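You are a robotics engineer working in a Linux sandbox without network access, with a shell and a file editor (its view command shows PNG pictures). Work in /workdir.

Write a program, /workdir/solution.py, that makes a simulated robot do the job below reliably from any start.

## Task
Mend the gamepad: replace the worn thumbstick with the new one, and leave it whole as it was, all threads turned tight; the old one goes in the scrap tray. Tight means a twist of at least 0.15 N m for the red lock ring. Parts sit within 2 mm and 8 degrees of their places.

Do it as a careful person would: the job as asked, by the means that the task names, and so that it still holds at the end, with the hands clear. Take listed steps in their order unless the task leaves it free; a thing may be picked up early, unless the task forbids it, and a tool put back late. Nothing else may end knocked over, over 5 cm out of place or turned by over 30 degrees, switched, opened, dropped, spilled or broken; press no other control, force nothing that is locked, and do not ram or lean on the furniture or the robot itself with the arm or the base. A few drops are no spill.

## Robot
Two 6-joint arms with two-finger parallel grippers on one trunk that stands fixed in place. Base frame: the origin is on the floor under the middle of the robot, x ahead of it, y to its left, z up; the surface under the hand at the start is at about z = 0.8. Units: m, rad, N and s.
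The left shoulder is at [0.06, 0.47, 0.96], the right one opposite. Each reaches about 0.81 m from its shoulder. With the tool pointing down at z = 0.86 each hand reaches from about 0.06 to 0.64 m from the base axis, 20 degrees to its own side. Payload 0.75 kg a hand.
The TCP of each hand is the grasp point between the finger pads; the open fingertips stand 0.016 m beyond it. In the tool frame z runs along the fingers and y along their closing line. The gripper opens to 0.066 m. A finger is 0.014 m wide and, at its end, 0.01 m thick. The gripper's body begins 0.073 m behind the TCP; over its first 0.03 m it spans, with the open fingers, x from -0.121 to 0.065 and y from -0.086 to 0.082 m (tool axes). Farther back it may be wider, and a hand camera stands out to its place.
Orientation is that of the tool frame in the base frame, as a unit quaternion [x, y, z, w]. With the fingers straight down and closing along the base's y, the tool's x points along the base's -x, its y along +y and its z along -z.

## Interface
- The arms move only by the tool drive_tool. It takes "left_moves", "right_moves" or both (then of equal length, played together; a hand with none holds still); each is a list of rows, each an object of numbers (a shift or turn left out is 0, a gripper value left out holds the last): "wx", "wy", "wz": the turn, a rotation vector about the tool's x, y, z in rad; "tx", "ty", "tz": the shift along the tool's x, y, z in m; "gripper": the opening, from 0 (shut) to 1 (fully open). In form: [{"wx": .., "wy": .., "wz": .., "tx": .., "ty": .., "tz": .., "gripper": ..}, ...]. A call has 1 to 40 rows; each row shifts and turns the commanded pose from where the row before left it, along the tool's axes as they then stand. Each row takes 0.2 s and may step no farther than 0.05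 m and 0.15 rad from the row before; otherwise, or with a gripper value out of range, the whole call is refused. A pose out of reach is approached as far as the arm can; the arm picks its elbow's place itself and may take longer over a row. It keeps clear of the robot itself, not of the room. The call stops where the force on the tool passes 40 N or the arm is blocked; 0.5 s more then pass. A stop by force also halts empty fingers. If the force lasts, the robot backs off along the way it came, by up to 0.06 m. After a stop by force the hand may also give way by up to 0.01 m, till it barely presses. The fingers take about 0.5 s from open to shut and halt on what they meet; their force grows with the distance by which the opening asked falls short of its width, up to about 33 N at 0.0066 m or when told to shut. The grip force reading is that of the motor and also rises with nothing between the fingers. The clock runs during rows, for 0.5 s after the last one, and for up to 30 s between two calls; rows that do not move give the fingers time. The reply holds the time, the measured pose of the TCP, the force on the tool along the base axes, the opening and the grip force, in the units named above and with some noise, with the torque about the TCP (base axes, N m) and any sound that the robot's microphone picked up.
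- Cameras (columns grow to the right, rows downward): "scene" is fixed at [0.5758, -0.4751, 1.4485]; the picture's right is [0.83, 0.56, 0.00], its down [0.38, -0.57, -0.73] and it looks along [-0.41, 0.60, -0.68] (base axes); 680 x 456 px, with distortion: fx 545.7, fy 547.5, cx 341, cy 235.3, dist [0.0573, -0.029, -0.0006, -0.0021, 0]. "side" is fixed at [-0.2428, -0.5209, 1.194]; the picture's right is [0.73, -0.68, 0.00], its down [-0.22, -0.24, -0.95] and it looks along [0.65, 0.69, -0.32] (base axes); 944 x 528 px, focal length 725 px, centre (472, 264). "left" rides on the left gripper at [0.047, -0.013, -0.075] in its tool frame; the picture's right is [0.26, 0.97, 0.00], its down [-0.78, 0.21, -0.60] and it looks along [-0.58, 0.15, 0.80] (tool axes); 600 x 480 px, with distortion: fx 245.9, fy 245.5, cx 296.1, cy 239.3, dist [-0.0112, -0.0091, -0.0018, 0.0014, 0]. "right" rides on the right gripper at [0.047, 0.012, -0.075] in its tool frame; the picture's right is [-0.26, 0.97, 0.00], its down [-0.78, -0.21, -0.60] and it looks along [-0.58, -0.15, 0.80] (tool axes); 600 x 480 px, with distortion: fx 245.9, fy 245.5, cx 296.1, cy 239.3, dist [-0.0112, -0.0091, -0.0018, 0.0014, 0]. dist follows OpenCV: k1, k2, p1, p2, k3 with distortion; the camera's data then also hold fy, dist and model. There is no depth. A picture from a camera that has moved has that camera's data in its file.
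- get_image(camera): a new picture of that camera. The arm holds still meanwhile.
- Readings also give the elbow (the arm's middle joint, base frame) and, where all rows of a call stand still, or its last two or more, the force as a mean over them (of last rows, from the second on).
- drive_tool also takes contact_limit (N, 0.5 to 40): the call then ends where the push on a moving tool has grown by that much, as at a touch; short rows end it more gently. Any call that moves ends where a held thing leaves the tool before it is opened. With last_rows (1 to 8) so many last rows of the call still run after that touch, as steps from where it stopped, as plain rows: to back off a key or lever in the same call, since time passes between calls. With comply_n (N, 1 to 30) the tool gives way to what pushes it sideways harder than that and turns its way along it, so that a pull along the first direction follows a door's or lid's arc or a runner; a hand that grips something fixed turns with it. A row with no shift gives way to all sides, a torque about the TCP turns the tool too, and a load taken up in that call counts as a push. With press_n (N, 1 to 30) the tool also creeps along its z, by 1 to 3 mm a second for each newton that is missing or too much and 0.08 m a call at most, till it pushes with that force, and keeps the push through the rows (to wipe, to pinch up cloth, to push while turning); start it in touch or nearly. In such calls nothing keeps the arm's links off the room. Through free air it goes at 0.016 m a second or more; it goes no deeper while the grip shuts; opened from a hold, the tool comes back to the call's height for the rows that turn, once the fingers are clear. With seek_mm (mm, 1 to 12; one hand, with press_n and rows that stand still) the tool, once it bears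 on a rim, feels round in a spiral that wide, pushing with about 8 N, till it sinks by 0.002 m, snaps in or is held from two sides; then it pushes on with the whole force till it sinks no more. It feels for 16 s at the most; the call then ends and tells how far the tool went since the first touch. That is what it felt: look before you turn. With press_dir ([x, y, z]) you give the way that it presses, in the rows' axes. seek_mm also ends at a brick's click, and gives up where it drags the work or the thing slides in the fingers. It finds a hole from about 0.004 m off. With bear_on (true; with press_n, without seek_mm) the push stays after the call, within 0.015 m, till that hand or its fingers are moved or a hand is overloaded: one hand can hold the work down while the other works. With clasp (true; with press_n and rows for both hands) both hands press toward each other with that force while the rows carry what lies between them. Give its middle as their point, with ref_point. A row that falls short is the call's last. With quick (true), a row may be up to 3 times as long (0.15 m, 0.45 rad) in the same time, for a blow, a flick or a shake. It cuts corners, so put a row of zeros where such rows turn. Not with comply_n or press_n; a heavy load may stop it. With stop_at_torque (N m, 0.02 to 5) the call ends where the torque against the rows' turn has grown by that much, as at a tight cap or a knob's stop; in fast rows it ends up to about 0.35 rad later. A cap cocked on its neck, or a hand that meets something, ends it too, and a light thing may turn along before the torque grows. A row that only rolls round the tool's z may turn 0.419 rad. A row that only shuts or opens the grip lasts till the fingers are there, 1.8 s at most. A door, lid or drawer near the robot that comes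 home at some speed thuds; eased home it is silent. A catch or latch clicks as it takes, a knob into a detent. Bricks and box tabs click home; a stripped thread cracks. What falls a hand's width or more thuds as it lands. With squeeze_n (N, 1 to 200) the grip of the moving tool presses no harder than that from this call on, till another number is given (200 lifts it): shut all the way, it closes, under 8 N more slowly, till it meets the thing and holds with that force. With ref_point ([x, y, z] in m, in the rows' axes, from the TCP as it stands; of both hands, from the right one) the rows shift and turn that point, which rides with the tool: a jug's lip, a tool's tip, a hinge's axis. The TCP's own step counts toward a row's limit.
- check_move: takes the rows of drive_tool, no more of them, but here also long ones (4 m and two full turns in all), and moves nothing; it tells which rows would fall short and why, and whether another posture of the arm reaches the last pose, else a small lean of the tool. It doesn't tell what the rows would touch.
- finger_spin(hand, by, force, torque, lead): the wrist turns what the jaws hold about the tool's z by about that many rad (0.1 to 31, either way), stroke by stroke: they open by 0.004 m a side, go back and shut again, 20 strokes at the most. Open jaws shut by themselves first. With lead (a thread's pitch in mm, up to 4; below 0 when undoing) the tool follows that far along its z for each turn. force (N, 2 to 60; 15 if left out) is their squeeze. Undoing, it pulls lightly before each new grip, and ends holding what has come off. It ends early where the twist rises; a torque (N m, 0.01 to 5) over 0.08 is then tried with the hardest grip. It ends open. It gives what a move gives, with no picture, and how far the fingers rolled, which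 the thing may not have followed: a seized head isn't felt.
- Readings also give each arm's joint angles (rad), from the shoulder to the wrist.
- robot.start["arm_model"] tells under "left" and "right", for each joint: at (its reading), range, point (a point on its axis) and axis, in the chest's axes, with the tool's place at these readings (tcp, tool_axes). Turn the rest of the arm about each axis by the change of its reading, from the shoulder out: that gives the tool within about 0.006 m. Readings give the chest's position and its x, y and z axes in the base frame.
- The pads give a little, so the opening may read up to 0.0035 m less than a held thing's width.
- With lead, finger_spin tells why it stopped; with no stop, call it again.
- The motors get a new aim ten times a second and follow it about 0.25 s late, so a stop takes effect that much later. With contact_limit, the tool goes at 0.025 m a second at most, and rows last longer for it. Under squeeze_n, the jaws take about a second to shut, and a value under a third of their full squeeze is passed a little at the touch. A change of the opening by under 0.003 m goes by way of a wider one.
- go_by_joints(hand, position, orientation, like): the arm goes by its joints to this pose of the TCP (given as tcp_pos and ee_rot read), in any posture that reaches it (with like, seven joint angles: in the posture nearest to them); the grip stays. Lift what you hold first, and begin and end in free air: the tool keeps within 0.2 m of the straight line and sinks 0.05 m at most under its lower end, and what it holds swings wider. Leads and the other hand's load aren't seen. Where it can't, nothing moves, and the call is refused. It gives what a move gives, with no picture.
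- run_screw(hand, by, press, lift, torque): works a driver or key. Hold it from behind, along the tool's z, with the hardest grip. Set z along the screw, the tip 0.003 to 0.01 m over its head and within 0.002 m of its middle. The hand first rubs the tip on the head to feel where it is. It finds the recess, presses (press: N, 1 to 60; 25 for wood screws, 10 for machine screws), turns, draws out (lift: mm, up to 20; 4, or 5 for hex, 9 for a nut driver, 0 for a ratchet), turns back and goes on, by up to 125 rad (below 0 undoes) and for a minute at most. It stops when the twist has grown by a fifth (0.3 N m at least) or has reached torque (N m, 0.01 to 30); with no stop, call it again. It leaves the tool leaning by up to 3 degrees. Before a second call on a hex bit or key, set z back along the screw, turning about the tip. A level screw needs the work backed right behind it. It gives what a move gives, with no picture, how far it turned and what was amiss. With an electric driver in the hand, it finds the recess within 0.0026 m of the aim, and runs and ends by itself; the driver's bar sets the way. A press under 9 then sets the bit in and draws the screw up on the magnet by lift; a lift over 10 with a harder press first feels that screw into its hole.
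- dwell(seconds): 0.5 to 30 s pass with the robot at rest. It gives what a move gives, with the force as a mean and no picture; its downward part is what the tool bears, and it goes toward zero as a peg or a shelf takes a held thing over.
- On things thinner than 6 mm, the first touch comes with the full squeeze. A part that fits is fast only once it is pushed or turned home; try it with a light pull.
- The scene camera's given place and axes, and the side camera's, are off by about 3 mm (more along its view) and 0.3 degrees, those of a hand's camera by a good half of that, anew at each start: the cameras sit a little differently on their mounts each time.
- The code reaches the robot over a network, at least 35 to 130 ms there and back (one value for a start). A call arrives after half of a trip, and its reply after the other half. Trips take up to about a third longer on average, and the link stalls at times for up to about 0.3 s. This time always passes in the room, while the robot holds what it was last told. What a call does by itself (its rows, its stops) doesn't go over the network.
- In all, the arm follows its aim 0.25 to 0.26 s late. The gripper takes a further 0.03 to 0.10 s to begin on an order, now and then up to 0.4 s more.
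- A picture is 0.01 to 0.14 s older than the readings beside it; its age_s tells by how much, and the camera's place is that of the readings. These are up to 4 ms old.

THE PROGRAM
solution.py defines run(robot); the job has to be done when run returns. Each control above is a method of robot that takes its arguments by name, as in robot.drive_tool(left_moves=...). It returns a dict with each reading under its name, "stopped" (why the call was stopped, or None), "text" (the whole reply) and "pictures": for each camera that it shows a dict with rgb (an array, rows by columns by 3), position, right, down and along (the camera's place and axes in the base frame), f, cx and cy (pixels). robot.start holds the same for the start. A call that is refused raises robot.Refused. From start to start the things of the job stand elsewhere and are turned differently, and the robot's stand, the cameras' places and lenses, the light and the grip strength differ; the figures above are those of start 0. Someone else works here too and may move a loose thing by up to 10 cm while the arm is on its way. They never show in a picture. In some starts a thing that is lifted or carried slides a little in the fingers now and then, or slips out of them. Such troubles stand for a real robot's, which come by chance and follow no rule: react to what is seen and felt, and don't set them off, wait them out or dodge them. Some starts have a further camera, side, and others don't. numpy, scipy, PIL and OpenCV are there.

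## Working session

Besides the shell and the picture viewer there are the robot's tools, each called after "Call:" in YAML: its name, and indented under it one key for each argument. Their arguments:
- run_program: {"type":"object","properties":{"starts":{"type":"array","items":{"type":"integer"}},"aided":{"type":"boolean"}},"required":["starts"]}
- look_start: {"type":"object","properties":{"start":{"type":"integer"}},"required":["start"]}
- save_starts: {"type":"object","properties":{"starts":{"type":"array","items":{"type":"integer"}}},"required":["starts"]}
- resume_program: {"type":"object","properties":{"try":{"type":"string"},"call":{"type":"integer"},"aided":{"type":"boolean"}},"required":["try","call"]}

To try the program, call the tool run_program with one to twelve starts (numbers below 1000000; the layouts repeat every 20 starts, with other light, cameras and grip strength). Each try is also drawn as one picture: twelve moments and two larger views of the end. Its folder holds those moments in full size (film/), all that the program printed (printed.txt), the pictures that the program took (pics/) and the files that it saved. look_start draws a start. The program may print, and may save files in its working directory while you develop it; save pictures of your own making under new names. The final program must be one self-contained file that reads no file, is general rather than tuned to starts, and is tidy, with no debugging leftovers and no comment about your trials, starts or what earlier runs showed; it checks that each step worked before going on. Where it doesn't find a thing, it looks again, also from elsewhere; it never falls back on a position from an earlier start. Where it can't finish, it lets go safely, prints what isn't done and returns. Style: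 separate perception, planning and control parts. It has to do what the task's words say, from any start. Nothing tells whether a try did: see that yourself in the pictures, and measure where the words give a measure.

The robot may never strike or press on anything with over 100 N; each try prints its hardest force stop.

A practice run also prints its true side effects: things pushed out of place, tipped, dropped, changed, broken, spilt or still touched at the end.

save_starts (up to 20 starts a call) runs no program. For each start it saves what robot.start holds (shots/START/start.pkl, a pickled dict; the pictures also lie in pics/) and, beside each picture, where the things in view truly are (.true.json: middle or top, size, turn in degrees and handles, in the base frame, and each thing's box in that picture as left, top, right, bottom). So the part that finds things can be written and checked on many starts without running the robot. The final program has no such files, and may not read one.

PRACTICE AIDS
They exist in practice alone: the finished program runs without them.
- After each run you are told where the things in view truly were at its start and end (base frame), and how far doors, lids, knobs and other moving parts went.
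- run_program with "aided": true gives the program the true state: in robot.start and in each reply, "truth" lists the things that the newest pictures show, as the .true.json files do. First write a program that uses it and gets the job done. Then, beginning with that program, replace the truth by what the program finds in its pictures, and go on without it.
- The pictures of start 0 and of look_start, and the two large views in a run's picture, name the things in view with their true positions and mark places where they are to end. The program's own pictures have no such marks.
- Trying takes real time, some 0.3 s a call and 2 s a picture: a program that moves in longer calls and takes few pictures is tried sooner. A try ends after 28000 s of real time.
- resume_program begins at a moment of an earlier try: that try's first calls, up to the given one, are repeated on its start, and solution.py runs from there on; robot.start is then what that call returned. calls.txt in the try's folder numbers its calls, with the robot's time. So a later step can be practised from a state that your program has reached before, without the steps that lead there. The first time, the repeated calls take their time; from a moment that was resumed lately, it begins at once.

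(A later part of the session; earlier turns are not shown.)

View /workdir/pics/a.png

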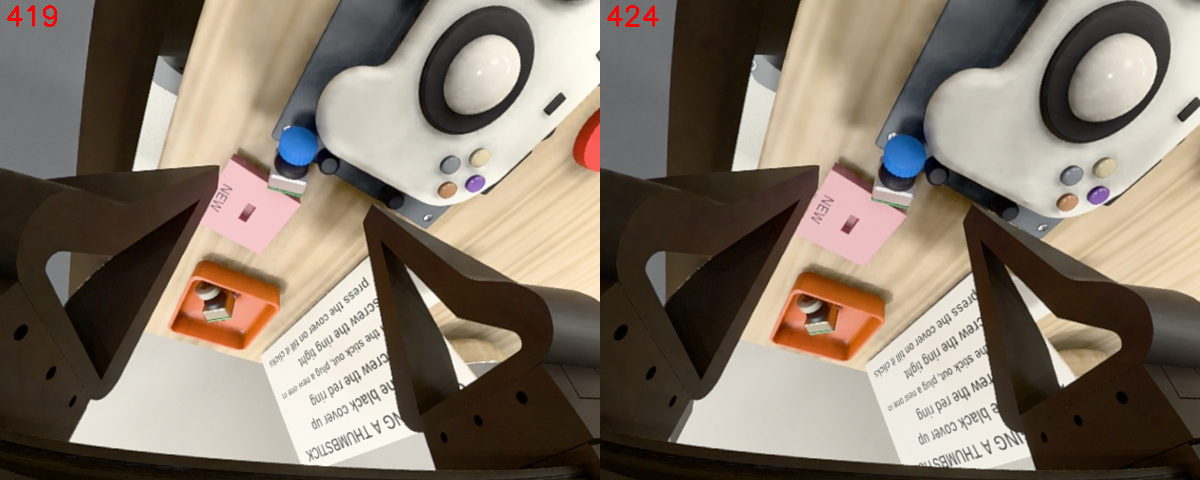

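```bash
cd /workdir; ls; ls dev src runs | head -120; wc -l src/*.py; cat src/a_geometry.py src/b_shapes.py
```

```text
dev
pics
runs
shots
solution.py
src
src_bak1
src_bak2
src_bak3
src_bak4
start0
dev:
__pycache__
ba.py
build.py
cam.py
cap.py
capsurv.py
ctl0.py
ctl1.py
dv.py
exp1.py
exp2.py
exp3.py
exp4.py
exp5.py
exp6.py
fake.py
fingermodel.py
hooks.py
inner.pkl
kin.py
models.py
mont.py
padmodel.py
pics.py
plan0.py
prog.py
src036.py
src037.py
st_s0.pkl
st_s101.pkl
st_s102.pkl
st_s104.pkl
st_s108.pkl
st_s111.pkl
st_s112.pkl
st_s116.pkl
st_s119.pkl
st_s14.pkl
st_s17.pkl
st_s3.pkl
t1.py
t10.py
t11.py
t12.py
t13.py
t14.py
t15.py
t2.py
t3.py
t4.py
t5.py
t6.py
t7.py
t8.py
t9.py
t_sync.py
texts.py
tr.sh
u1.py
u2.py
u3.py
u4.py
u5.py
u6.py
u7.py
u8.py
v1.py
v2.py
v3.py
v4.py
v5.py
v6.py
v7.py
vis.py
vis_old.py
w1.py
w2.py
w3.py
w4.py
w5.py
w6.py
w7.py
w8.py
x1.py
x2.py
x3.py
x4.py

runs:
002_start0
003_start0
003_start7
004_start0
005_start0
006_start0
007_start0
008_start0
009_start0
010_start0
011_start0
012_start0
013_start0
014_start0
015_start0
016_start0
017_start0
018_start0
019_start0
020_start0
021_start0
021_start3
022_start0
023_start12
023_start3
024_start15
024_start16
024_start2
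024_start9
025_start1
  106 src/a_geometry.py
  198 src/b_shapes.py
  320 src/c_perception.py
  240 src/d_planning.py
  363 src/e_control.py
  205 src/f_bench.py
  338 src/g_skills.py
  158 src/h_job.py
 1928 total
"""Replaces the worn thumbstick of a gamepad.

The file has five parts: geometry, the shapes of the things, perception, planning and
control, followed by the job itself. Lengths are in mm and angles in rad. The world frame
lies on the table under the middle of the gamepad's cover, with y toward the thumbstick.
"""
from collections import namedtuple
from contextlib import suppress
from itertools import islice, product

import cv2
import numpy as np
from numpy.linalg import inv, norm
from scipy import ndimage
from scipy.optimize import least_squares
from scipy.spatial import ConvexHull, cKDTree
from scipy.spatial.transform import Rotation


class Trouble(Exception):
    """A step did not go as planned; the text says what was seen or felt."""


class Stopped(Trouble):
    """The robot ended a move early."""


class Awkward(Trouble):
    """A thing can't be brought to its place as it lies, or as it is held."""


# ======================================================================================
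# Geometry
# ======================================================================================

X, Y, Z = 0, 1, 2
UP = np.array([0.0, 0.0, 1.0])
DEG, TURN = np.pi / 180, 2 * np.pi


def frame(position=(0, 0, 0), rotation=np.eye(3)):
    """A pose as a 4 x 4 matrix; stacks of positions or rotations give stacks of poses."""
    position, rotation = np.asarray(position, float), np.asarray(rotation, float)
    pose = np.zeros(np.broadcast_shapes(position.shape[:-1], rotation.shape[:-2]) + (4, 4))
    pose[..., :3, :3], pose[..., :3, 3], pose[..., 3, 3] = rotation, position, 1
    return pose


def turn(axis, angle):
    """A turn about one coordinate axis."""
    pose = frame(np.zeros(np.shape(angle) + (3,)))
    i, j = (axis + 1) % 3, (axis + 2) % 3
    pose[..., i, i] = pose[..., j, j] = np.cos(angle)
    pose[..., j, i], pose[..., i, j] = np.sin(angle), -np.sin(angle)
    return pose


def twist(step):
    """The pose given by a shift and a rotation vector."""
    return frame(step[:3], Rotation.from_rotvec(step[3:6]).as_matrix())


def untwist(pose):
    return np.r_[pose[:3, 3], Rotation.from_matrix(pose[:3, :3]).as_rotvec()]


def from_axes(position_m, axes):
    """A pose from a position in metres and three rounded axes."""
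    return frame(1e3 * np.array(position_m), Rotation.from_matrix(np.transpose(axes)).as_matrix())


def place(pose, points):
    """Points of a pose's own frame, given in the frame that the pose stands in."""
    points = np.asarray(points, float)
    origin = pose[..., :3, 3] if points.ndim == 1 or pose.ndim == 2 else pose[..., None, :3, 3]
    return points @ np.swapaxes(pose[..., :3, :3], -1, -2) + origin


def raised(pose, height):
    return frame(height * UP) @ pose


def backed(pose, distance):
    """A tool pose drawn back along its fingers."""
    return pose @ frame(-distance * UP)


def heading(pose):
    return np.arctan2(pose[..., 1, 0], pose[..., 0, 0])


def slant(pose):
    """The angle between a pose's z and straight up."""
    return np.arccos(np.clip(pose[..., 2, 2], -1, 1))


def wrapped(angle, period=TURN):
    return (angle + period / 2) % period - period / 2


def lattice(*axes):
    return np.stack(np.meshgrid(*axes, indexing="ij"), -1)


def circle(count):
    return np.arange(count) * TURN / count
# ======================================================================================
# Shapes of the things
# ======================================================================================

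WOOD, WHITE, DARK, BLACK = (175, 150, 115), (205, 205, 200), (52, 52, 55), (30, 28, 28)
RED, ORANGE, PINK = (190, 35, 30), (215, 90, 45), (220, 145, 150)
GREEN, BLUE, GREY, METAL = (25, 110, 60), (30, 90, 175), (135, 130, 120), (165, 155, 135)
UNKNOWN = (np.nan,) * 3

PAD_TOP = 31.1            # the shell, on which the cover sits
WELL = (0.0, 26.0)        # the axis of the thumbstick's well
WELL_RIM = 35.85
HANDLES = [(-27, 61, PAD_TOP), (-27, -61, PAD_TOP)]       # bare shell beside the cover
WAIST = [(-18, 1, PAD_TOP)]                               # bare shell under the cover
STICK_SEAT, RING_SEAT = 16.0, 31.4
STICK_HEIGHT, RING_HEIGHT, COVER_HEIGHT = 40.0, 8.2, 10.9
RING_RADIUS, COVER_RADIUS, CAP_RADIUS = 22.3, 25.84, 9.42
SHEET = 2.0               # the top plates of the ring and the cover
BLOCK_HEIGHT, TRAY_HEIGHT, TRAY_FLOOR = 12.0, 22.0, 4.0


def tone(rgb):
    """Brightness and two colour differences that change little with the shading."""
    rgb = np.asarray(rgb, np.float32)
    mean = rgb.mean(-1)
    gain = 170 / (mean + 40)
    return np.stack([1.7 * mean, gain * (rgb[..., 0] - rgb[..., 1]), gain * (rgb[..., 1] - rgb[..., 2])], -1)


def loft(centres, profile, count=32):
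    """Circles of (radius, height) about (x, y) centres; a third number widens a centre's circles."""
    angles = circle(count) + np.pi / count
    rays = np.c_[np.cos(angles), np.sin(angles)] / np.cos(np.pi / count) ** (2 / 3)
    return np.vstack([np.c_[centre[:2] + rays * (radius + sum(centre[2:])), np.full(count, height)]
                      for radius, height in profile for centre in centres])


def box(xs, ys, zs):
    return lattice(xs, ys, zs).reshape(-1, 3).astype(float)


class Solid:
    """A convex piece of a thing. Its weight is how far its outline is trusted in a picture."""

    def __init__(self, points, colour, weight=1.0, holes=()):
        self.points, self.rgb, self.colour, self.weight, self.holes = points, colour, tone(colour), weight, holes
        self.faces = np.unique(ConvexHull(points).equations.round(5), axis=0)
        self.sheet = points[:, 2].max() - np.array([0, SHEET])
        self.loops = [(points, 1)] + [(loft([(x, y)], [(radius, z)], 48), -1)
                                      for x, y, radius in holes for z in self.sheet]

    def shifted(self, offset):
        holes = [(x + offset[0], y + offset[1], radius) for x, y, radius in self.holes]
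        return Solid(self.points + offset, self.rgb, self.weight, holes)

    def depth(self, eye, rays):
        """How far along each ray the solid is met; infinite for a miss."""
        gap, speed = -(self.faces[:, :3] @ eye + self.faces[:, 3]), rays @ self.faces[:, :3].T
        with np.errstate(divide="ignore", invalid="ignore"):
            enter = np.where(speed < 0, gap / speed, 0).max(1)
            met = enter < np.where(speed > 0, gap / speed, np.inf).min(1)
            for x, y, radius in self.holes:
                off = [norm(eye[:2] + rays[:, :2] * (z - eye[2]) / rays[:, 2:] - (x, y), axis=1) for z in self.sheet]
                met &= np.maximum(*off) > radius
        return np.where(met, enter, np.inf)


def shell_solids():
    """The gamepad's white body with its keys and its trackball."""
    def half(centres, radius):
        edge = [(radius - 5.71 * (1 - np.cos(a)), PAD_TOP - 5.71 * (1 - np.sin(a))) for a in np.linspace(0, np.pi / 2, 5)]
        return [Solid(loft(centres, [(radius, 18.82)] + edge, 36), WHITE, 0.5),
                Solid(loft(centres, [(radius - 4, 5), (radius - 0.2, 10), (radius - 0.2, 18.82)], 24), DARK, 0)]

    solids = half(list(product((1.46, 22.36), (-48.05, 48.05))), 32.44)
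    for side in (1, -1):
        solids += half([(-29.84, 62.9 * side), (0, 53.66 * side, 7.7)], 19.81)
        solids.append(Solid(box((38.73, 43.15), (8.74 * side, 17.2 * side), (PAD_TOP, 31.76)), DARK))
    for a, b in ((11.22, 3.53), (3.53, 11.22)):
        solids.append(Solid(box((30.95 - a, 30.95 + a), (56.93 - b, 56.93 + b), (PAD_TOP, 33.15)), DARK))
    for angle, colour in zip(-circle(4), ((95, 45, 140), (190, 115, 70), (115, 125, 135), (190, 175, 130))):
        centre = (30.94 + 9.97 * np.cos(angle), -56.86 + 9.97 * np.sin(angle))
        solids.append(Solid(loft([centre], [(4.59, PAD_TOP), (4.59, 33.15), (4.0, 33.75)], 16), colour))
    ball = [(13.94 * np.cos(a), 33 + 13.94 * np.sin(a)) for a in np.linspace(0.1, 1.5, 8)]
    return solids + [Solid(loft([(0, -26)], ball, 24), WHITE, 0.3)]


def inner_solids():
    """What the cover hides: the threaded wall of the well, its floor and the trackball's retainer."""
    return [Solid(loft([WELL], [(18.0, PAD_TOP), (18.0, WELL_RIM)], 40), (70, 68, 70), 2),
            Solid(loft([WELL], [(15.6, WELL_RIM), (15.6, WELL_RIM + 0.02)], 40), (15, 80, 45)),
            Solid(loft([(0, -26)], [(22.7, PAD_TOP), (22.7, 32.2), (20.5, 34.5)], 40), DARK)]


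def fixture_solids():
    """The plate and the pegs between which the gamepad lies loose."""
    pegs = [(-25.9, 89.1), (-25.9, -89.1), (22, 87.1), (22, -87.1), (-37.4, 0), (61.3, 16), (61.3, -16)]
    return [Solid(box((-59.75, 67.8), (-95.7, 95.7), (0, 4)), (70, 75, 85))] + \
        [Solid(loft([peg], [(5.9, 5), (5.9, 18)], 16), BLACK, 0.3) for peg in pegs]


def cover_solids():
    body = loft([(0, 25.91), (0, -25.91)], [(COVER_RADIUS, 0), (COVER_RADIUS, COVER_HEIGHT)], 48)
    return [Solid(body, DARK, holes=[(0, 26, 12.8), (0, -26, 12.8)])]


def ring_solids():
    return [Solid(loft([(0, 0)], [(RING_RADIUS, 0), (RING_RADIUS, RING_HEIGHT)], 48), RED, holes=[(0, 0, 10.5)])]


def stick_solids(cap_colour):
    """From the foot up: plug (long along y), board, body, dome, stem and cap."""
    return [Solid(box((-1.89, 1.89), (-5.64, 5.64), (0, 7.5)), BLACK),
            Solid(box((-10.35, 10.35), (-10.35, 10.35), (7.5, 9.6)), GREEN),
            Solid(box((-10, 10), (-10, 10), (9.6, 21.4)), METAL, 0.5),
            Solid(loft([(0, 0)], [(9.76, 21.4), (9.76, 23.5), (3.6, 28.6)], 24), BLACK, 0.7),
            Solid(loft([(0, 0)], [(3.8, 28.6), (3.8, 33.3)], 12), BLACK, 0.5),
            Solid(loft([(0, 0)], [(CAP_RADIUS, 33.3), (CAP_RADIUS, 39.4), (8.7, STICK_HEIGHT)]), cap_colour)]


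def tray_solids():
    return [Solid(loft(list(product((-28, 28), (-30.5, 30.5))), [(9, 0), (9, TRAY_HEIGHT)], 16), ORANGE)]


def block_solids():
    return [Solid(box((-25, 25), (-25, 25), (0, BLOCK_HEIGHT)), PINK)]


def card_solids():
    """The repair card: a board that leans back over its foot, and the props behind it."""
    board = np.vstack([box((-49, -47), (-90, 90), (0,)), box((8, 10), (-90, 90), (101,))])
    props = np.vstack([box((-45, 49), (-65, 65), (0,)), box((0,), (-65, 65), (80,))])
    return [Solid(board, WHITE), Solid(box((-49, 49), (-90, 90), (0, 1.5)), WHITE), Solid(props, WHITE, 0)]


def finger_solids(side):
    """One finger in the tool frame with its pad at y = 0: the blade, and the root behind it."""
    blade = np.array([[8.44, 0.09, 16.21], [-1.29, -0.06, 15.81], [8.44, 1.75, 16.21], [-1.29, 1.6, 15.81],
                      [-23.02, 5.87, -45], [18.5, 1.7, -28], [17.27, 21.1, -28], [-13, 22, -28], [-23.02, 22, -45]])
    root = np.vstack([loft([(24, -45)], [(9, 0), (9, 23)], 12)[:, [0, 2, 1]], box((-27, 26), (-1, 25), (-75, -52)),
                      [[19.5, -0.5, -25], [18.3, 24, -25], [-17, -0.5, -28]]])
    return [Solid(blade * (1, side, 1), (25, 20, 15)), Solid(root * (1, side, 1), UNKNOWN, 0)]


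def shut_hand_solids():
    """A roomy outline of the shut fingers, for masking them in the other hand's pictures."""
    return [Solid(np.vstack([box((-4, 11), (-5, 5), (18,)), box((-29, 30), (-27, 27), (-30, -75))]), UNKNOWN, 0)]


# A thing is spotted by a patch of a colour (or of lettering) and a radius about its point mark, which may lie at any of
# the levels. Stances are the ways in which it may be turned; span is how far off a spot may be.
Cue = namedtuple("Cue", "mark colour radius levels stances span")


class Thing:
    """A thing's shape, how to look for it and where it was last seen.

    A part of the gamepad also has its seat there, its width between the fingers and its ways of resting on a table.
    """

    def __init__(self, name, solids, cue, seat=None, width=None, rests=(np.eye(4),)):
        self.name, self.solids, self.cue, self.width, self.rests = name, solids, cue, width, np.array(rests)
        self.points = np.vstack([solid.points for solid in solids])
        self.middle = (self.points.min(0) + self.points.max(0)) / 2
        self.seat = None if seat is None else frame(seat)
        self.pose, self.lost = np.eye(4), True

    @property
    def body(self):
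        return self.solids, self.pose

    def seated_solids(self):
        return [solid.shifted(self.seat[:3, 3]) for solid in self.solids]


def make_stick(name, cap_colour, mark, colour):
    tipped = [turn(Z, way) @ turn(Y, tilt * DEG) for tilt in (25, 50, 70, 90) for way in circle(18)]
    cue = Cue(mark * UP, colour, 10, np.arange(9.0, 64, 6), [*turn(Z, circle(24)[:6]), *tipped], (8, 8, 8))
    lying = frame((-STICK_HEIGHT / 2, 0, 10.35)) @ turn(Y, np.pi / 2) @ turn(Z, circle(4))
    return Thing(name, stick_solids(cap_colour), cue, (*WELL, STICK_SEAT), 19.5, [np.eye(4), *lying])


def make_parts():
    """The cover, the lock ring, the worn stick and the new one."""
    cover = Cue(COVER_HEIGHT * UP, DARK, 26, [11, 15, 42], turn(Z, circle(24)[:12]), (32, 32, 0))
    ring = Cue(RING_HEIGHT * UP, RED, 22, [8, 12, 20, 40], [np.eye(4)], (12, 12, 4))
    return (Thing("cover", cover_solids(), cover, PAD_TOP * UP, 2 * COVER_RADIUS),
            Thing("lock ring", ring_solids(), ring, (*WELL, RING_SEAT), 2 * RING_RADIUS),
            make_stick("worn thumbstick", GREY, 24, BLACK), make_stick("new thumbstick", BLUE, 37, BLUE))


def make_furniture(cover):
    """The closed gamepad on its plate, the scrap tray, the spare part's block and the repair card."""
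    whole = shell_solids() + cover.seated_solids() + fixture_solids()[:1]
    return (Thing("gamepad", whole, Cue(0 * UP, WHITE, 60, [0], turn(Z, circle(18)), (200, 330, 0))),
            Thing("scrap tray", tray_solids(), Cue(12 * UP, ORANGE, 38, [12], turn(Z, circle(24)[:12]), (16, 16, 0))),
            Thing("block", block_solids(), Cue(12 * UP, PINK, 25, [12], turn(Z, circle(24)[:6]), (16, 16, 0))),
            Thing("repair card", card_solids(), Cue(np.array([-20, 0, 50]), None, 60, [50], turn(Z, circle(24)), (27, 27, 0))))
```

```bash
cd /workdir; cat src/c_perception.py
```

```text
# ======================================================================================
# Perception
# ======================================================================================

Edges = namedtuple("Edges", "points pixels normals steps weights")
Fit = namedtuple("Fit", "pose quality count")
CLEAR_FIT = 0.45          # the share of an outline that must be found for a fit to count


class View:
    """An undistorted picture and its camera's pose. Bodies are (solids, pose) pairs."""

    def __init__(self, picture, pose, gains=1.0):
        self.focal = np.array([picture["f"], picture.get("fy", picture["f"])], float)
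        self.centre = np.array([picture["cx"], picture["cy"]], float)
        self.size = np.array(picture["rgb"].shape[1::-1])
        lens = np.diag(np.r_[self.focal, 1])
        lens[:2, 2] = self.centre
        maps = cv2.initUndistortRectifyMap(lens, np.array(picture.get("dist", np.zeros(5)), float), None, lens,
                                           tuple(map(int, self.size)), cv2.CV_32FC1)
        self.rgb = cv2.remap(np.ascontiguousarray(picture["rgb"]), *maps, cv2.INTER_CUBIC, borderMode=cv2.BORDER_REPLICATE)
        source = np.dstack(maps)
        self.valid = ((source > 2) & (source < self.size - 3)).all(-1).astype(np.uint8)
        self.clear = self.valid.copy()
        self.pose, self.fingers = pose, []
        self.develop(gains)

    def develop(self, gains):
        self.gains, self.image = gains, tone(self.rgb * np.float32(gains))
        self.soft = cv2.GaussianBlur(self.image, (0, 0), 1.5)

    def balance(self):
        """Evens out exposure and colour cast, so that the table about the gamepad gets the colour WOOD."""
        points = lattice(np.arange(-110, 200, 4), np.arange(-280, 300, 4), [0]).reshape(-1, 3)
        colours = self.sample(self.rgb, self.pixels(points[self.shows(points)]))
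        tones = tone(colours)
        woody = colours[(tones[:, 0] > 90) & (tones[:, 2] > 10) & (abs(tones[:, 1] - 0.4 * tones[:, 2]) < 0.8 * tones[:, 2])]
        if len(woody) > 150:
            self.develop(np.array(WOOD) / np.median(woody, 0))

    def add_fingers(self, bodies):
        """Takes note of the fingers, given in the camera's frame, that hide part of the picture."""
        self.fingers = bodies
        self.clear = self.valid & ~self.silhouette([(solids, self.pose @ pose) for solids, pose in bodies], 3)

    def project(self, local):
        return local[..., :2] / np.maximum(local[..., 2:], 1.0) * self.focal + self.centre

    def pixels(self, points):
        return self.project(place(inv(self.pose), points))

    def rays(self, pixels):
        return np.concatenate([(pixels - self.centre) / self.focal, np.ones(pixels.shape[:-1] + (1,))], -1)

    @staticmethod
    def sample(layer, pixels):
        """A layer's values at any array of pixels; zero outside the picture."""
        flat = np.clip(pixels, -9999, 9999).astype(np.float32).reshape(-1, 2)
        rows = np.pad(flat, ((0, -len(flat) % 1024), (0, 0))).reshape(-1, 1024, 2)
        values = cv2.remap(layer, rows, None, cv2.INTER_LINEAR).reshape((-1,) + layer.shape[2:])
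        return values[:len(flat)].reshape(pixels.shape[:-1] + layer.shape[2:])

    def shows(self, points):
        return self.sample(self.clear, self.pixels(points)) > 0

    def silhouette(self, bodies, margin=0):
        mask = np.zeros_like(self.valid)
        for solids, pose in bodies:
            for solid in solids:
                local = place(inv(self.pose) @ pose, solid.points)
                if (local[:, 2] > 5).sum() > 2:
                    hull = cv2.convexHull(self.project(local[local[:, 2] > 5]).round().astype(np.int32))
                    cv2.fillConvexPoly(mask, hull, 1)
        return cv2.dilate(mask, np.ones((2 * margin + 1,) * 2, np.uint8))

    def cast(self, bodies, pixels, fingers=()):
        """For each pixel the depth, the colour and the running number of the nearest solid."""
        rays = self.rays(pixels)
        depth, label = np.full(len(rays), np.inf), np.full(len(rays), -1)
        colour = np.tile(tone(WOOD), (len(rays), 1))
        local = [(solids, inv(self.pose) @ pose) for solids, pose in bodies] + list(fingers)
        for number, (solid, pose) in enumerate((solid, pose) for solids, pose in local for solid in solids):
            corners = self.project(place(pose, solid.points))
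            near = np.flatnonzero(((pixels >= corners.min(0)) & (pixels <= corners.max(0))).all(1))
            if len(near):
                met = solid.depth(-pose[:3, 3] @ pose[:3, :3], rays[near] @ pose[:3, :3])
                front = met < depth[near]
                depth[near[front]], label[near[front]], colour[near[front]] = met[front], number, solid.colour
        return depth, colour, label


def outline(view, solids, pose, others):
    """Points on the visible outlines of the solids, with the step in colour expected across each."""
    seen_as, found = inv(view.pose) @ pose, []
    for number, solid in enumerate(solids):
        for loop, outward in solid.loops if solid.weight else ():
            local = place(seen_as, loop)
            if local[:, 2].min() < 5:
                continue
            corners = view.project(local)
            start = cv2.convexHull(corners.astype(np.float32), returnPoints=False)[:, 0]
            end = np.roll(start, -1)
            sides = corners[end] - corners[start]
            run = np.r_[0, np.cumsum(norm(sides, axis=1) + 1e-9)]
            count = int(np.clip(run[-1] / 3, 8, 1000))
            side, share = np.divmod(np.interp((np.arange(count) + 0.5) * run[-1] / count, run, np.arange(len(run))), 1)
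            side = side.astype(int)
            first, last = start[side], end[side]
            share = share * local[first, 2] / (share * local[first, 2] + (1 - share) * local[last, 2])
            points = loop[first] + share[:, None] * (loop[last] - loop[first])
            normals = outward * sides[side, ::-1] * (1, -1) / np.diff(run)[side, None]
            found.append(np.c_[points, normals, np.full(count, number), np.full(count, solid.weight)])
    found = np.vstack(found) if found else np.zeros((0, 7))
    local = place(seen_as, found[:, :3])
    pixels, normals, count = view.project(local), found[:, 3:5], len(found)
    if not count:
        return Edges(*np.zeros((5, 0, 3)))
    depth, colour, label = view.cast([(solids, pose), *others],
                                     np.vstack([pixels - 0.7 * normals, pixels + 1.5 * normals]), view.fingers)
    steps = colour[count:] - colour[:count]
    keep = (label[:count] == found[:, 5]) & (depth[count:] > local[:, 2] - 3) & (norm(np.nan_to_num(steps), axis=1) > 40)
    keep &= view.sample(view.valid, pixels) > 0
    return Edges(found[keep, :3], pixels[keep], normals[keep], steps[keep], found[keep, 6])


def match(view, edges, reach):
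    """Where the picture has each expected edge, within reach pixels, and how clear it is there."""
    offsets = np.arange(-reach - 1, reach + 1.01, 0.5)
    across = edges.pixels[:, None] + offsets[:, None] * edges.normals[:, None]
    along = 0.7 * edges.normals[:, None, ::-1] * (1, -1)
    contrast = norm(edges.steps, axis=1, keepdims=True)
    colours = (view.sample(view.image, across + along) + view.sample(view.image, across - along)) / 2
    profile = (colours * edges.steps[:, None]).sum(-1) / contrast ** 2
    slope = (profile[:, 3:] + profile[:, 2:-1] - profile[:, 1:-2] - profile[:, :-3]) / 2
    before, here, after, at = slope[:, :-2], slope[:, 1:-1], slope[:, 2:], offsets[2:-3] + 0.25
    score = (np.minimum(here, 0.5) * np.exp(-0.5 * (at / reach) ** 2) + 0.01 * here) * (here >= np.maximum(before, after))
    best = np.arange(len(score)), score.argmax(1)
    bend = np.minimum(before[best] - 2 * here[best] + after[best], -1e-6)
    offset = at[best[1]] + 0.5 * np.clip(0.5 * (before[best] - after[best]) / bend, -0.5, 0.5)
    clarity = np.clip((here[best] - 0.05) / 0.1, 0, 1) * (score[best] > 0)
    return edges.pixels + offset[:, None] * edges.normals, clarity


def fit(views, solids, pose, spread, others=(), pivot=None, reach=6):
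    """Moves a thing until its outlines lie on the edges in the views.

    spread holds how far it is likely to shift along and to turn about the axes of pivot. The
    result is the pose as the last view sees it; the other cameras may be off by a millimetre.
    """
    pivot = pose if pivot is None else pivot
    stiffness = 1 / np.r_[spread, np.ones(3 * len(views) - 3), np.full(3, 1e-3)] ** 2
    state = np.zeros(len(stiffness))

    def moved(number):
        return frame(state[6 + 3 * number:9 + 3 * number]) @ pivot @ twist(state) @ inv(pivot) @ pose

    for width in (reach, (reach + 2) / 2, (reach + 6) / 4, 2, 2):
        found = [(n, view, outline(view, solids, moved(n), others)) for n, view in enumerate(views)]
        found = [(n, view, edges, *match(view, edges, width)) for n, view, edges in found if len(edges.points) > 5]
        if not found:
            return Fit(pose, 0.0, 0)
        for round_ in range(5):
            hessian, pull, hits = np.diag(stiffness), -stiffness * state, []
            for n, view, edges, targets, clarity in found:
                local = place(inv(view.pose) @ moved(n), edges.points)
                miss = ((targets - view.project(local)) * edges.normals).sum(1)
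                gain = edges.normals * view.focal / local[:, 2:]
                gain = np.c_[gain, -(gain * local[:, :2]).sum(1) / local[:, 2]] @ view.pose[:3, :3].T
                lever = place(frame(-state[:3]) @ twist(state) @ inv(pivot) @ pose, edges.points)
                slopes = np.zeros((len(miss), len(state)))
                slopes[:, :3], slopes[:, 6 + 3 * n:9 + 3 * n] = gain @ pivot[:3, :3], gain
                slopes[:, 3:6] = np.cross(lever, slopes[:, :3])
                weights = clarity * edges.weights / (1 + (miss / max(0.5, 0.6 * width / (1 + round_))) ** 2)
                hessian += (slopes.T * weights) @ slopes
                pull += (slopes.T * weights) @ miss
                hits.append(clarity * (abs(miss) < 1))
            state += np.linalg.solve(hessian, pull)
    hits = np.concatenate(hits)
    return Fit(moved(len(views) - 1), hits.mean(), len(hits))


def settle_fit(views, solids, pose, spread, others=(), pivot=None, reach=8):
    """A rough fit followed by a close one."""
    rough = fit(views, solids, pose, spread, others, pivot, reach)
    return fit(views, solids, rough.pose, spread, others, pivot, 3)


def likeness(image, colour):
    """How much each pixel looks like a colour, from 0 to 1; strong colours may be paler or deeper."""
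    wanted = tone(colour)
    strength = norm(wanted[1:])
    if strength < 20:
        return np.exp(-0.5 * (((image[..., 0] - wanted[0]) / 70) ** 2 + (norm(image[..., 1:], axis=-1) / 35) ** 2))
    along = image[..., 1:] @ wanted[1:] / strength
    aside = image[..., 1:] @ (wanted[2], -wanted[1]) / strength
    return np.clip(along / strength / 0.4 - 0.7, 0, 1) * np.exp(-0.5 * (np.arctan2(aside, along) / 0.3) ** 2)


def lettering(image):
    """Which pixels belong to thin dark strokes on white."""
    paper = cv2.morphologyEx(image, cv2.MORPH_CLOSE, np.ones((9, 9), np.uint8))
    return (paper[..., 0] > 230) & (paper[..., 0] - image[..., 0] > 70) & (norm(image[..., 1:], axis=-1) < 20)


def spots(views, cue, grid):
    """The places in an x, y, z grid where the views agree on a patch of a cue's colour, the best first."""
    total, seen = np.zeros(grid.shape[:3]), np.zeros(grid.shape[:3])
    for view in views:
        pixels = view.pixels(grid)
        layer = likeness(view.soft, cue.colour) if cue.colour else 3 * lettering(view.image)
        total += view.sample(np.float32(layer * view.clear), pixels)
        seen += view.sample(view.clear, pixels)
    size = cue.radius / norm(grid[1, 0, 0] - grid[0, 0, 0])
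    mean = total / (seen + 0.5)
    score = ndimage.gaussian_filter(mean, (size / 2, size / 2, 0)) - ndimage.gaussian_filter(mean, (size * 1.5, size * 1.5, 0))
    peaks = (score == ndimage.maximum_filter(score, (int(2 * size), int(2 * size), 99))) & (score > 0.03)
    return grid[peaks][np.argsort(-score[peaks])]


def resemblance(view, solids, pose, shifts, others):
    """The correlation between the picture and the thing, for each shift of its pose."""
    corners = view.pixels(place(pose, np.vstack([solid.points for solid in solids])))
    low, high = corners.min(0), corners.max(0)
    pixels = (low + (high - low) * lattice(*[np.linspace(-0.1, 1.1, 16)] * 2)).reshape(-1, 2)
    depth, colour, label = view.cast([(solids, pose), *others], pixels)
    own = (label >= 0) & (label < len(solids))
    if own.sum() < 20:
        return np.zeros(len(shifts))
    apart, nearest = ndimage.distance_transform_edt(~own.reshape(16, 16), return_indices=True)
    keep = (apart.ravel() <= 2) & np.isfinite(colour[:, 0])
    points = place(view.pose, view.rays(pixels) * depth.reshape(16, 16)[tuple(nearest)].reshape(-1, 1))
    pixels = view.pixels(points[keep] + shifts[:, None])
    weight = view.sample(view.clear, pixels)[..., None].astype(np.float32)
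    telling = np.sqrt(colour[keep].std(0) + 1)
    pair = [(layer - (layer * weight).sum(1, keepdims=True) / (weight.sum(1, keepdims=True) + 1e-6)) * weight * telling
            for layer in (view.sample(view.soft, pixels), colour[keep][None])]
    scale = np.sqrt((pair[0] ** 2).sum((1, 2)) * (pair[1] ** 2).sum((1, 2))) + 1e-6
    return (pair[0] * pair[1]).sum((1, 2)) / scale * np.minimum(1, weight.mean((1, 2)) / 0.7)


def scan(views, thing, spot, stances, span, step, others):
    """For each stance the score and the pose of the thing's best match within span of a spot, the best first."""
    shifts = lattice(*[step * np.arange(-(reach // step), reach // step + 1) for reach in span]).reshape(-1, 3)
    found = []
    for stance in stances:
        pose = frame(spot, stance[:3, :3]) @ frame(-thing.cue.mark)
        scores = np.mean([resemblance(view, thing.solids, pose, shifts, others) for view in views], 0)
        scores -= place(pose, thing.points)[:, 2].min() + shifts[:, 2] < min(0, spot[2]) - 5
        found.append((scores.max(), frame(shifts[scores.argmax()]) @ pose))
    return sorted(found, key=lambda match: -match[0])


def search(views, thing, spot, stances, span, others=()):
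    """Yields a thing's matches near a spot, refined: the best first, and each turned unlike those before."""
    step, tried = min(9.0, span[0] / 2, thing.cue.radius / 2.5), []
    spins = turn(Z, np.arange(-12, 13, 4) * DEG if len(thing.cue.stances) > 1 else np.zeros(1))
    for score, pose in scan(views, thing, spot, stances, span, step, others):
        if all(norm(untwist(inv(pose) @ earlier)[3:]) > 0.55 for earlier in tried):
            tried.append(pose)
            for finer in (step, step / 2):
                score, pose = scan(views, thing, place(pose, thing.cue.mark), spins @ pose,
                                   np.minimum(span, 3.01 * finer), finer, others)[0]
            yield score, pose


def best_views(views, point, radius, count):
    """Up to count views that show most of a ball about a point, the sharpest last."""
    around = point + radius * lattice(*[(-1, 0, 1)] * 3).reshape(-1, 3)
    return sorted((view for view in views if view.shows(around).mean() > 0.75),
                  key=lambda view: view.focal[0] / norm(view.pose[:3, 3] - point))[-count:]


def find(views, thing, centre, reach, others, guesses=()):
    """Looks for a thing at the guessed poses and within reach of a point of the table; returns its pose, or None."""
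    cue = thing.cue
    wide = reach + 3 * cue.radius
    grid = lattice(*[np.arange(c - wide, c + wide, cue.radius / 4) for c in centre[:2]], cue.levels)
    patches = [spot for spot in spots(views, cue, grid) if abs(spot[:2] - centre[:2]).max() < reach + cue.radius]
    leads = [(place(pose, cue.mark), [pose]) for pose in guesses] + [(spot, cue.stances) for spot in patches[:6]]
    spread = (4, 4, 3, 0.15, 0.15, 0.3) if len(cue.levels) > 1 else (6, 6, 0.3, 0.002, 0.002, 0.3)
    best, least = None, 0.0
    for spot, stances in leads:
        showing = best_views(views, spot, cue.radius, 4)
        for score, pose in islice(search(showing, thing, spot, stances, cue.span, others), 9 if showing else 0):
            if score < 0.4:
                break
            found = settle_fit(showing, thing.solids, pose, spread, others, frame(place(pose, thing.middle)), 4 + cue.radius / 5)
            trace("note", "find", thing.name, score, found.quality, found.pose)
            if score + found.quality > least and found.quality > 0.55:
                best, least = found.pose, score + found.quality
                if least > 1.22 and found.quality > 0.63:
                    return best
    return best


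def refit(view, thing, spread, pivot, others):
    """Follows a thing that is still about where it was; it may have tipped about the pivot's y."""
    found = settle_fit([view], thing.solids, thing.pose, spread, others, pivot)
    if found.quality < CLEAR_FIT + 0.1:
        tipped = pivot @ turn(Y, spread[4] * np.arange(-4, 5)) @ inv(pivot) @ thing.pose
        pose = next(search([view], thing, place(thing.pose, thing.cue.mark), tipped, (9, 9, 6), others))[1]
        found = max(found, settle_fit([view], thing.solids, pose, spread, others, pivot), key=lambda one: one.quality)
    trace("note", "  fit", thing.name, found.quality, found.count, found.pose, untwist(inv(thing.pose) @ found.pose) * np.repeat([1, 57.3], 3))
    return found.pose if found.quality > CLEAR_FIT and found.count > 25 else None


def bare_table(views, floor):
    """Which points of the table some view shows as bare wood."""
    bare = np.zeros(floor.shape[:2], bool)
    for view in views:
        wood = np.uint8((norm(view.soft[..., 1:] - tone(WOOD)[1:], axis=-1) < 13) & (view.soft[..., 0] > 110))
        bare |= view.sample(cv2.morphologyEx(wood, cv2.MORPH_OPEN, np.ones((5, 5), np.uint8)) * view.clear, view.pixels(floor)) > 0
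    return bare


def dull_area(view, tray):
    """How many square millimetres of the tray's inside show something darker than its lettering, and not orange."""
    points = place(tray.pose, lattice(np.arange(-31, 32), np.arange(-33, 34), [TRAY_HEIGHT / 2]).reshape(-1, 3))
    colours = view.sample(view.image, view.pixels(points[view.shows(points)]))
    return np.sum((likeness(colours, ORANGE) < 0.2) & (colours[:, 0] < 220))
```

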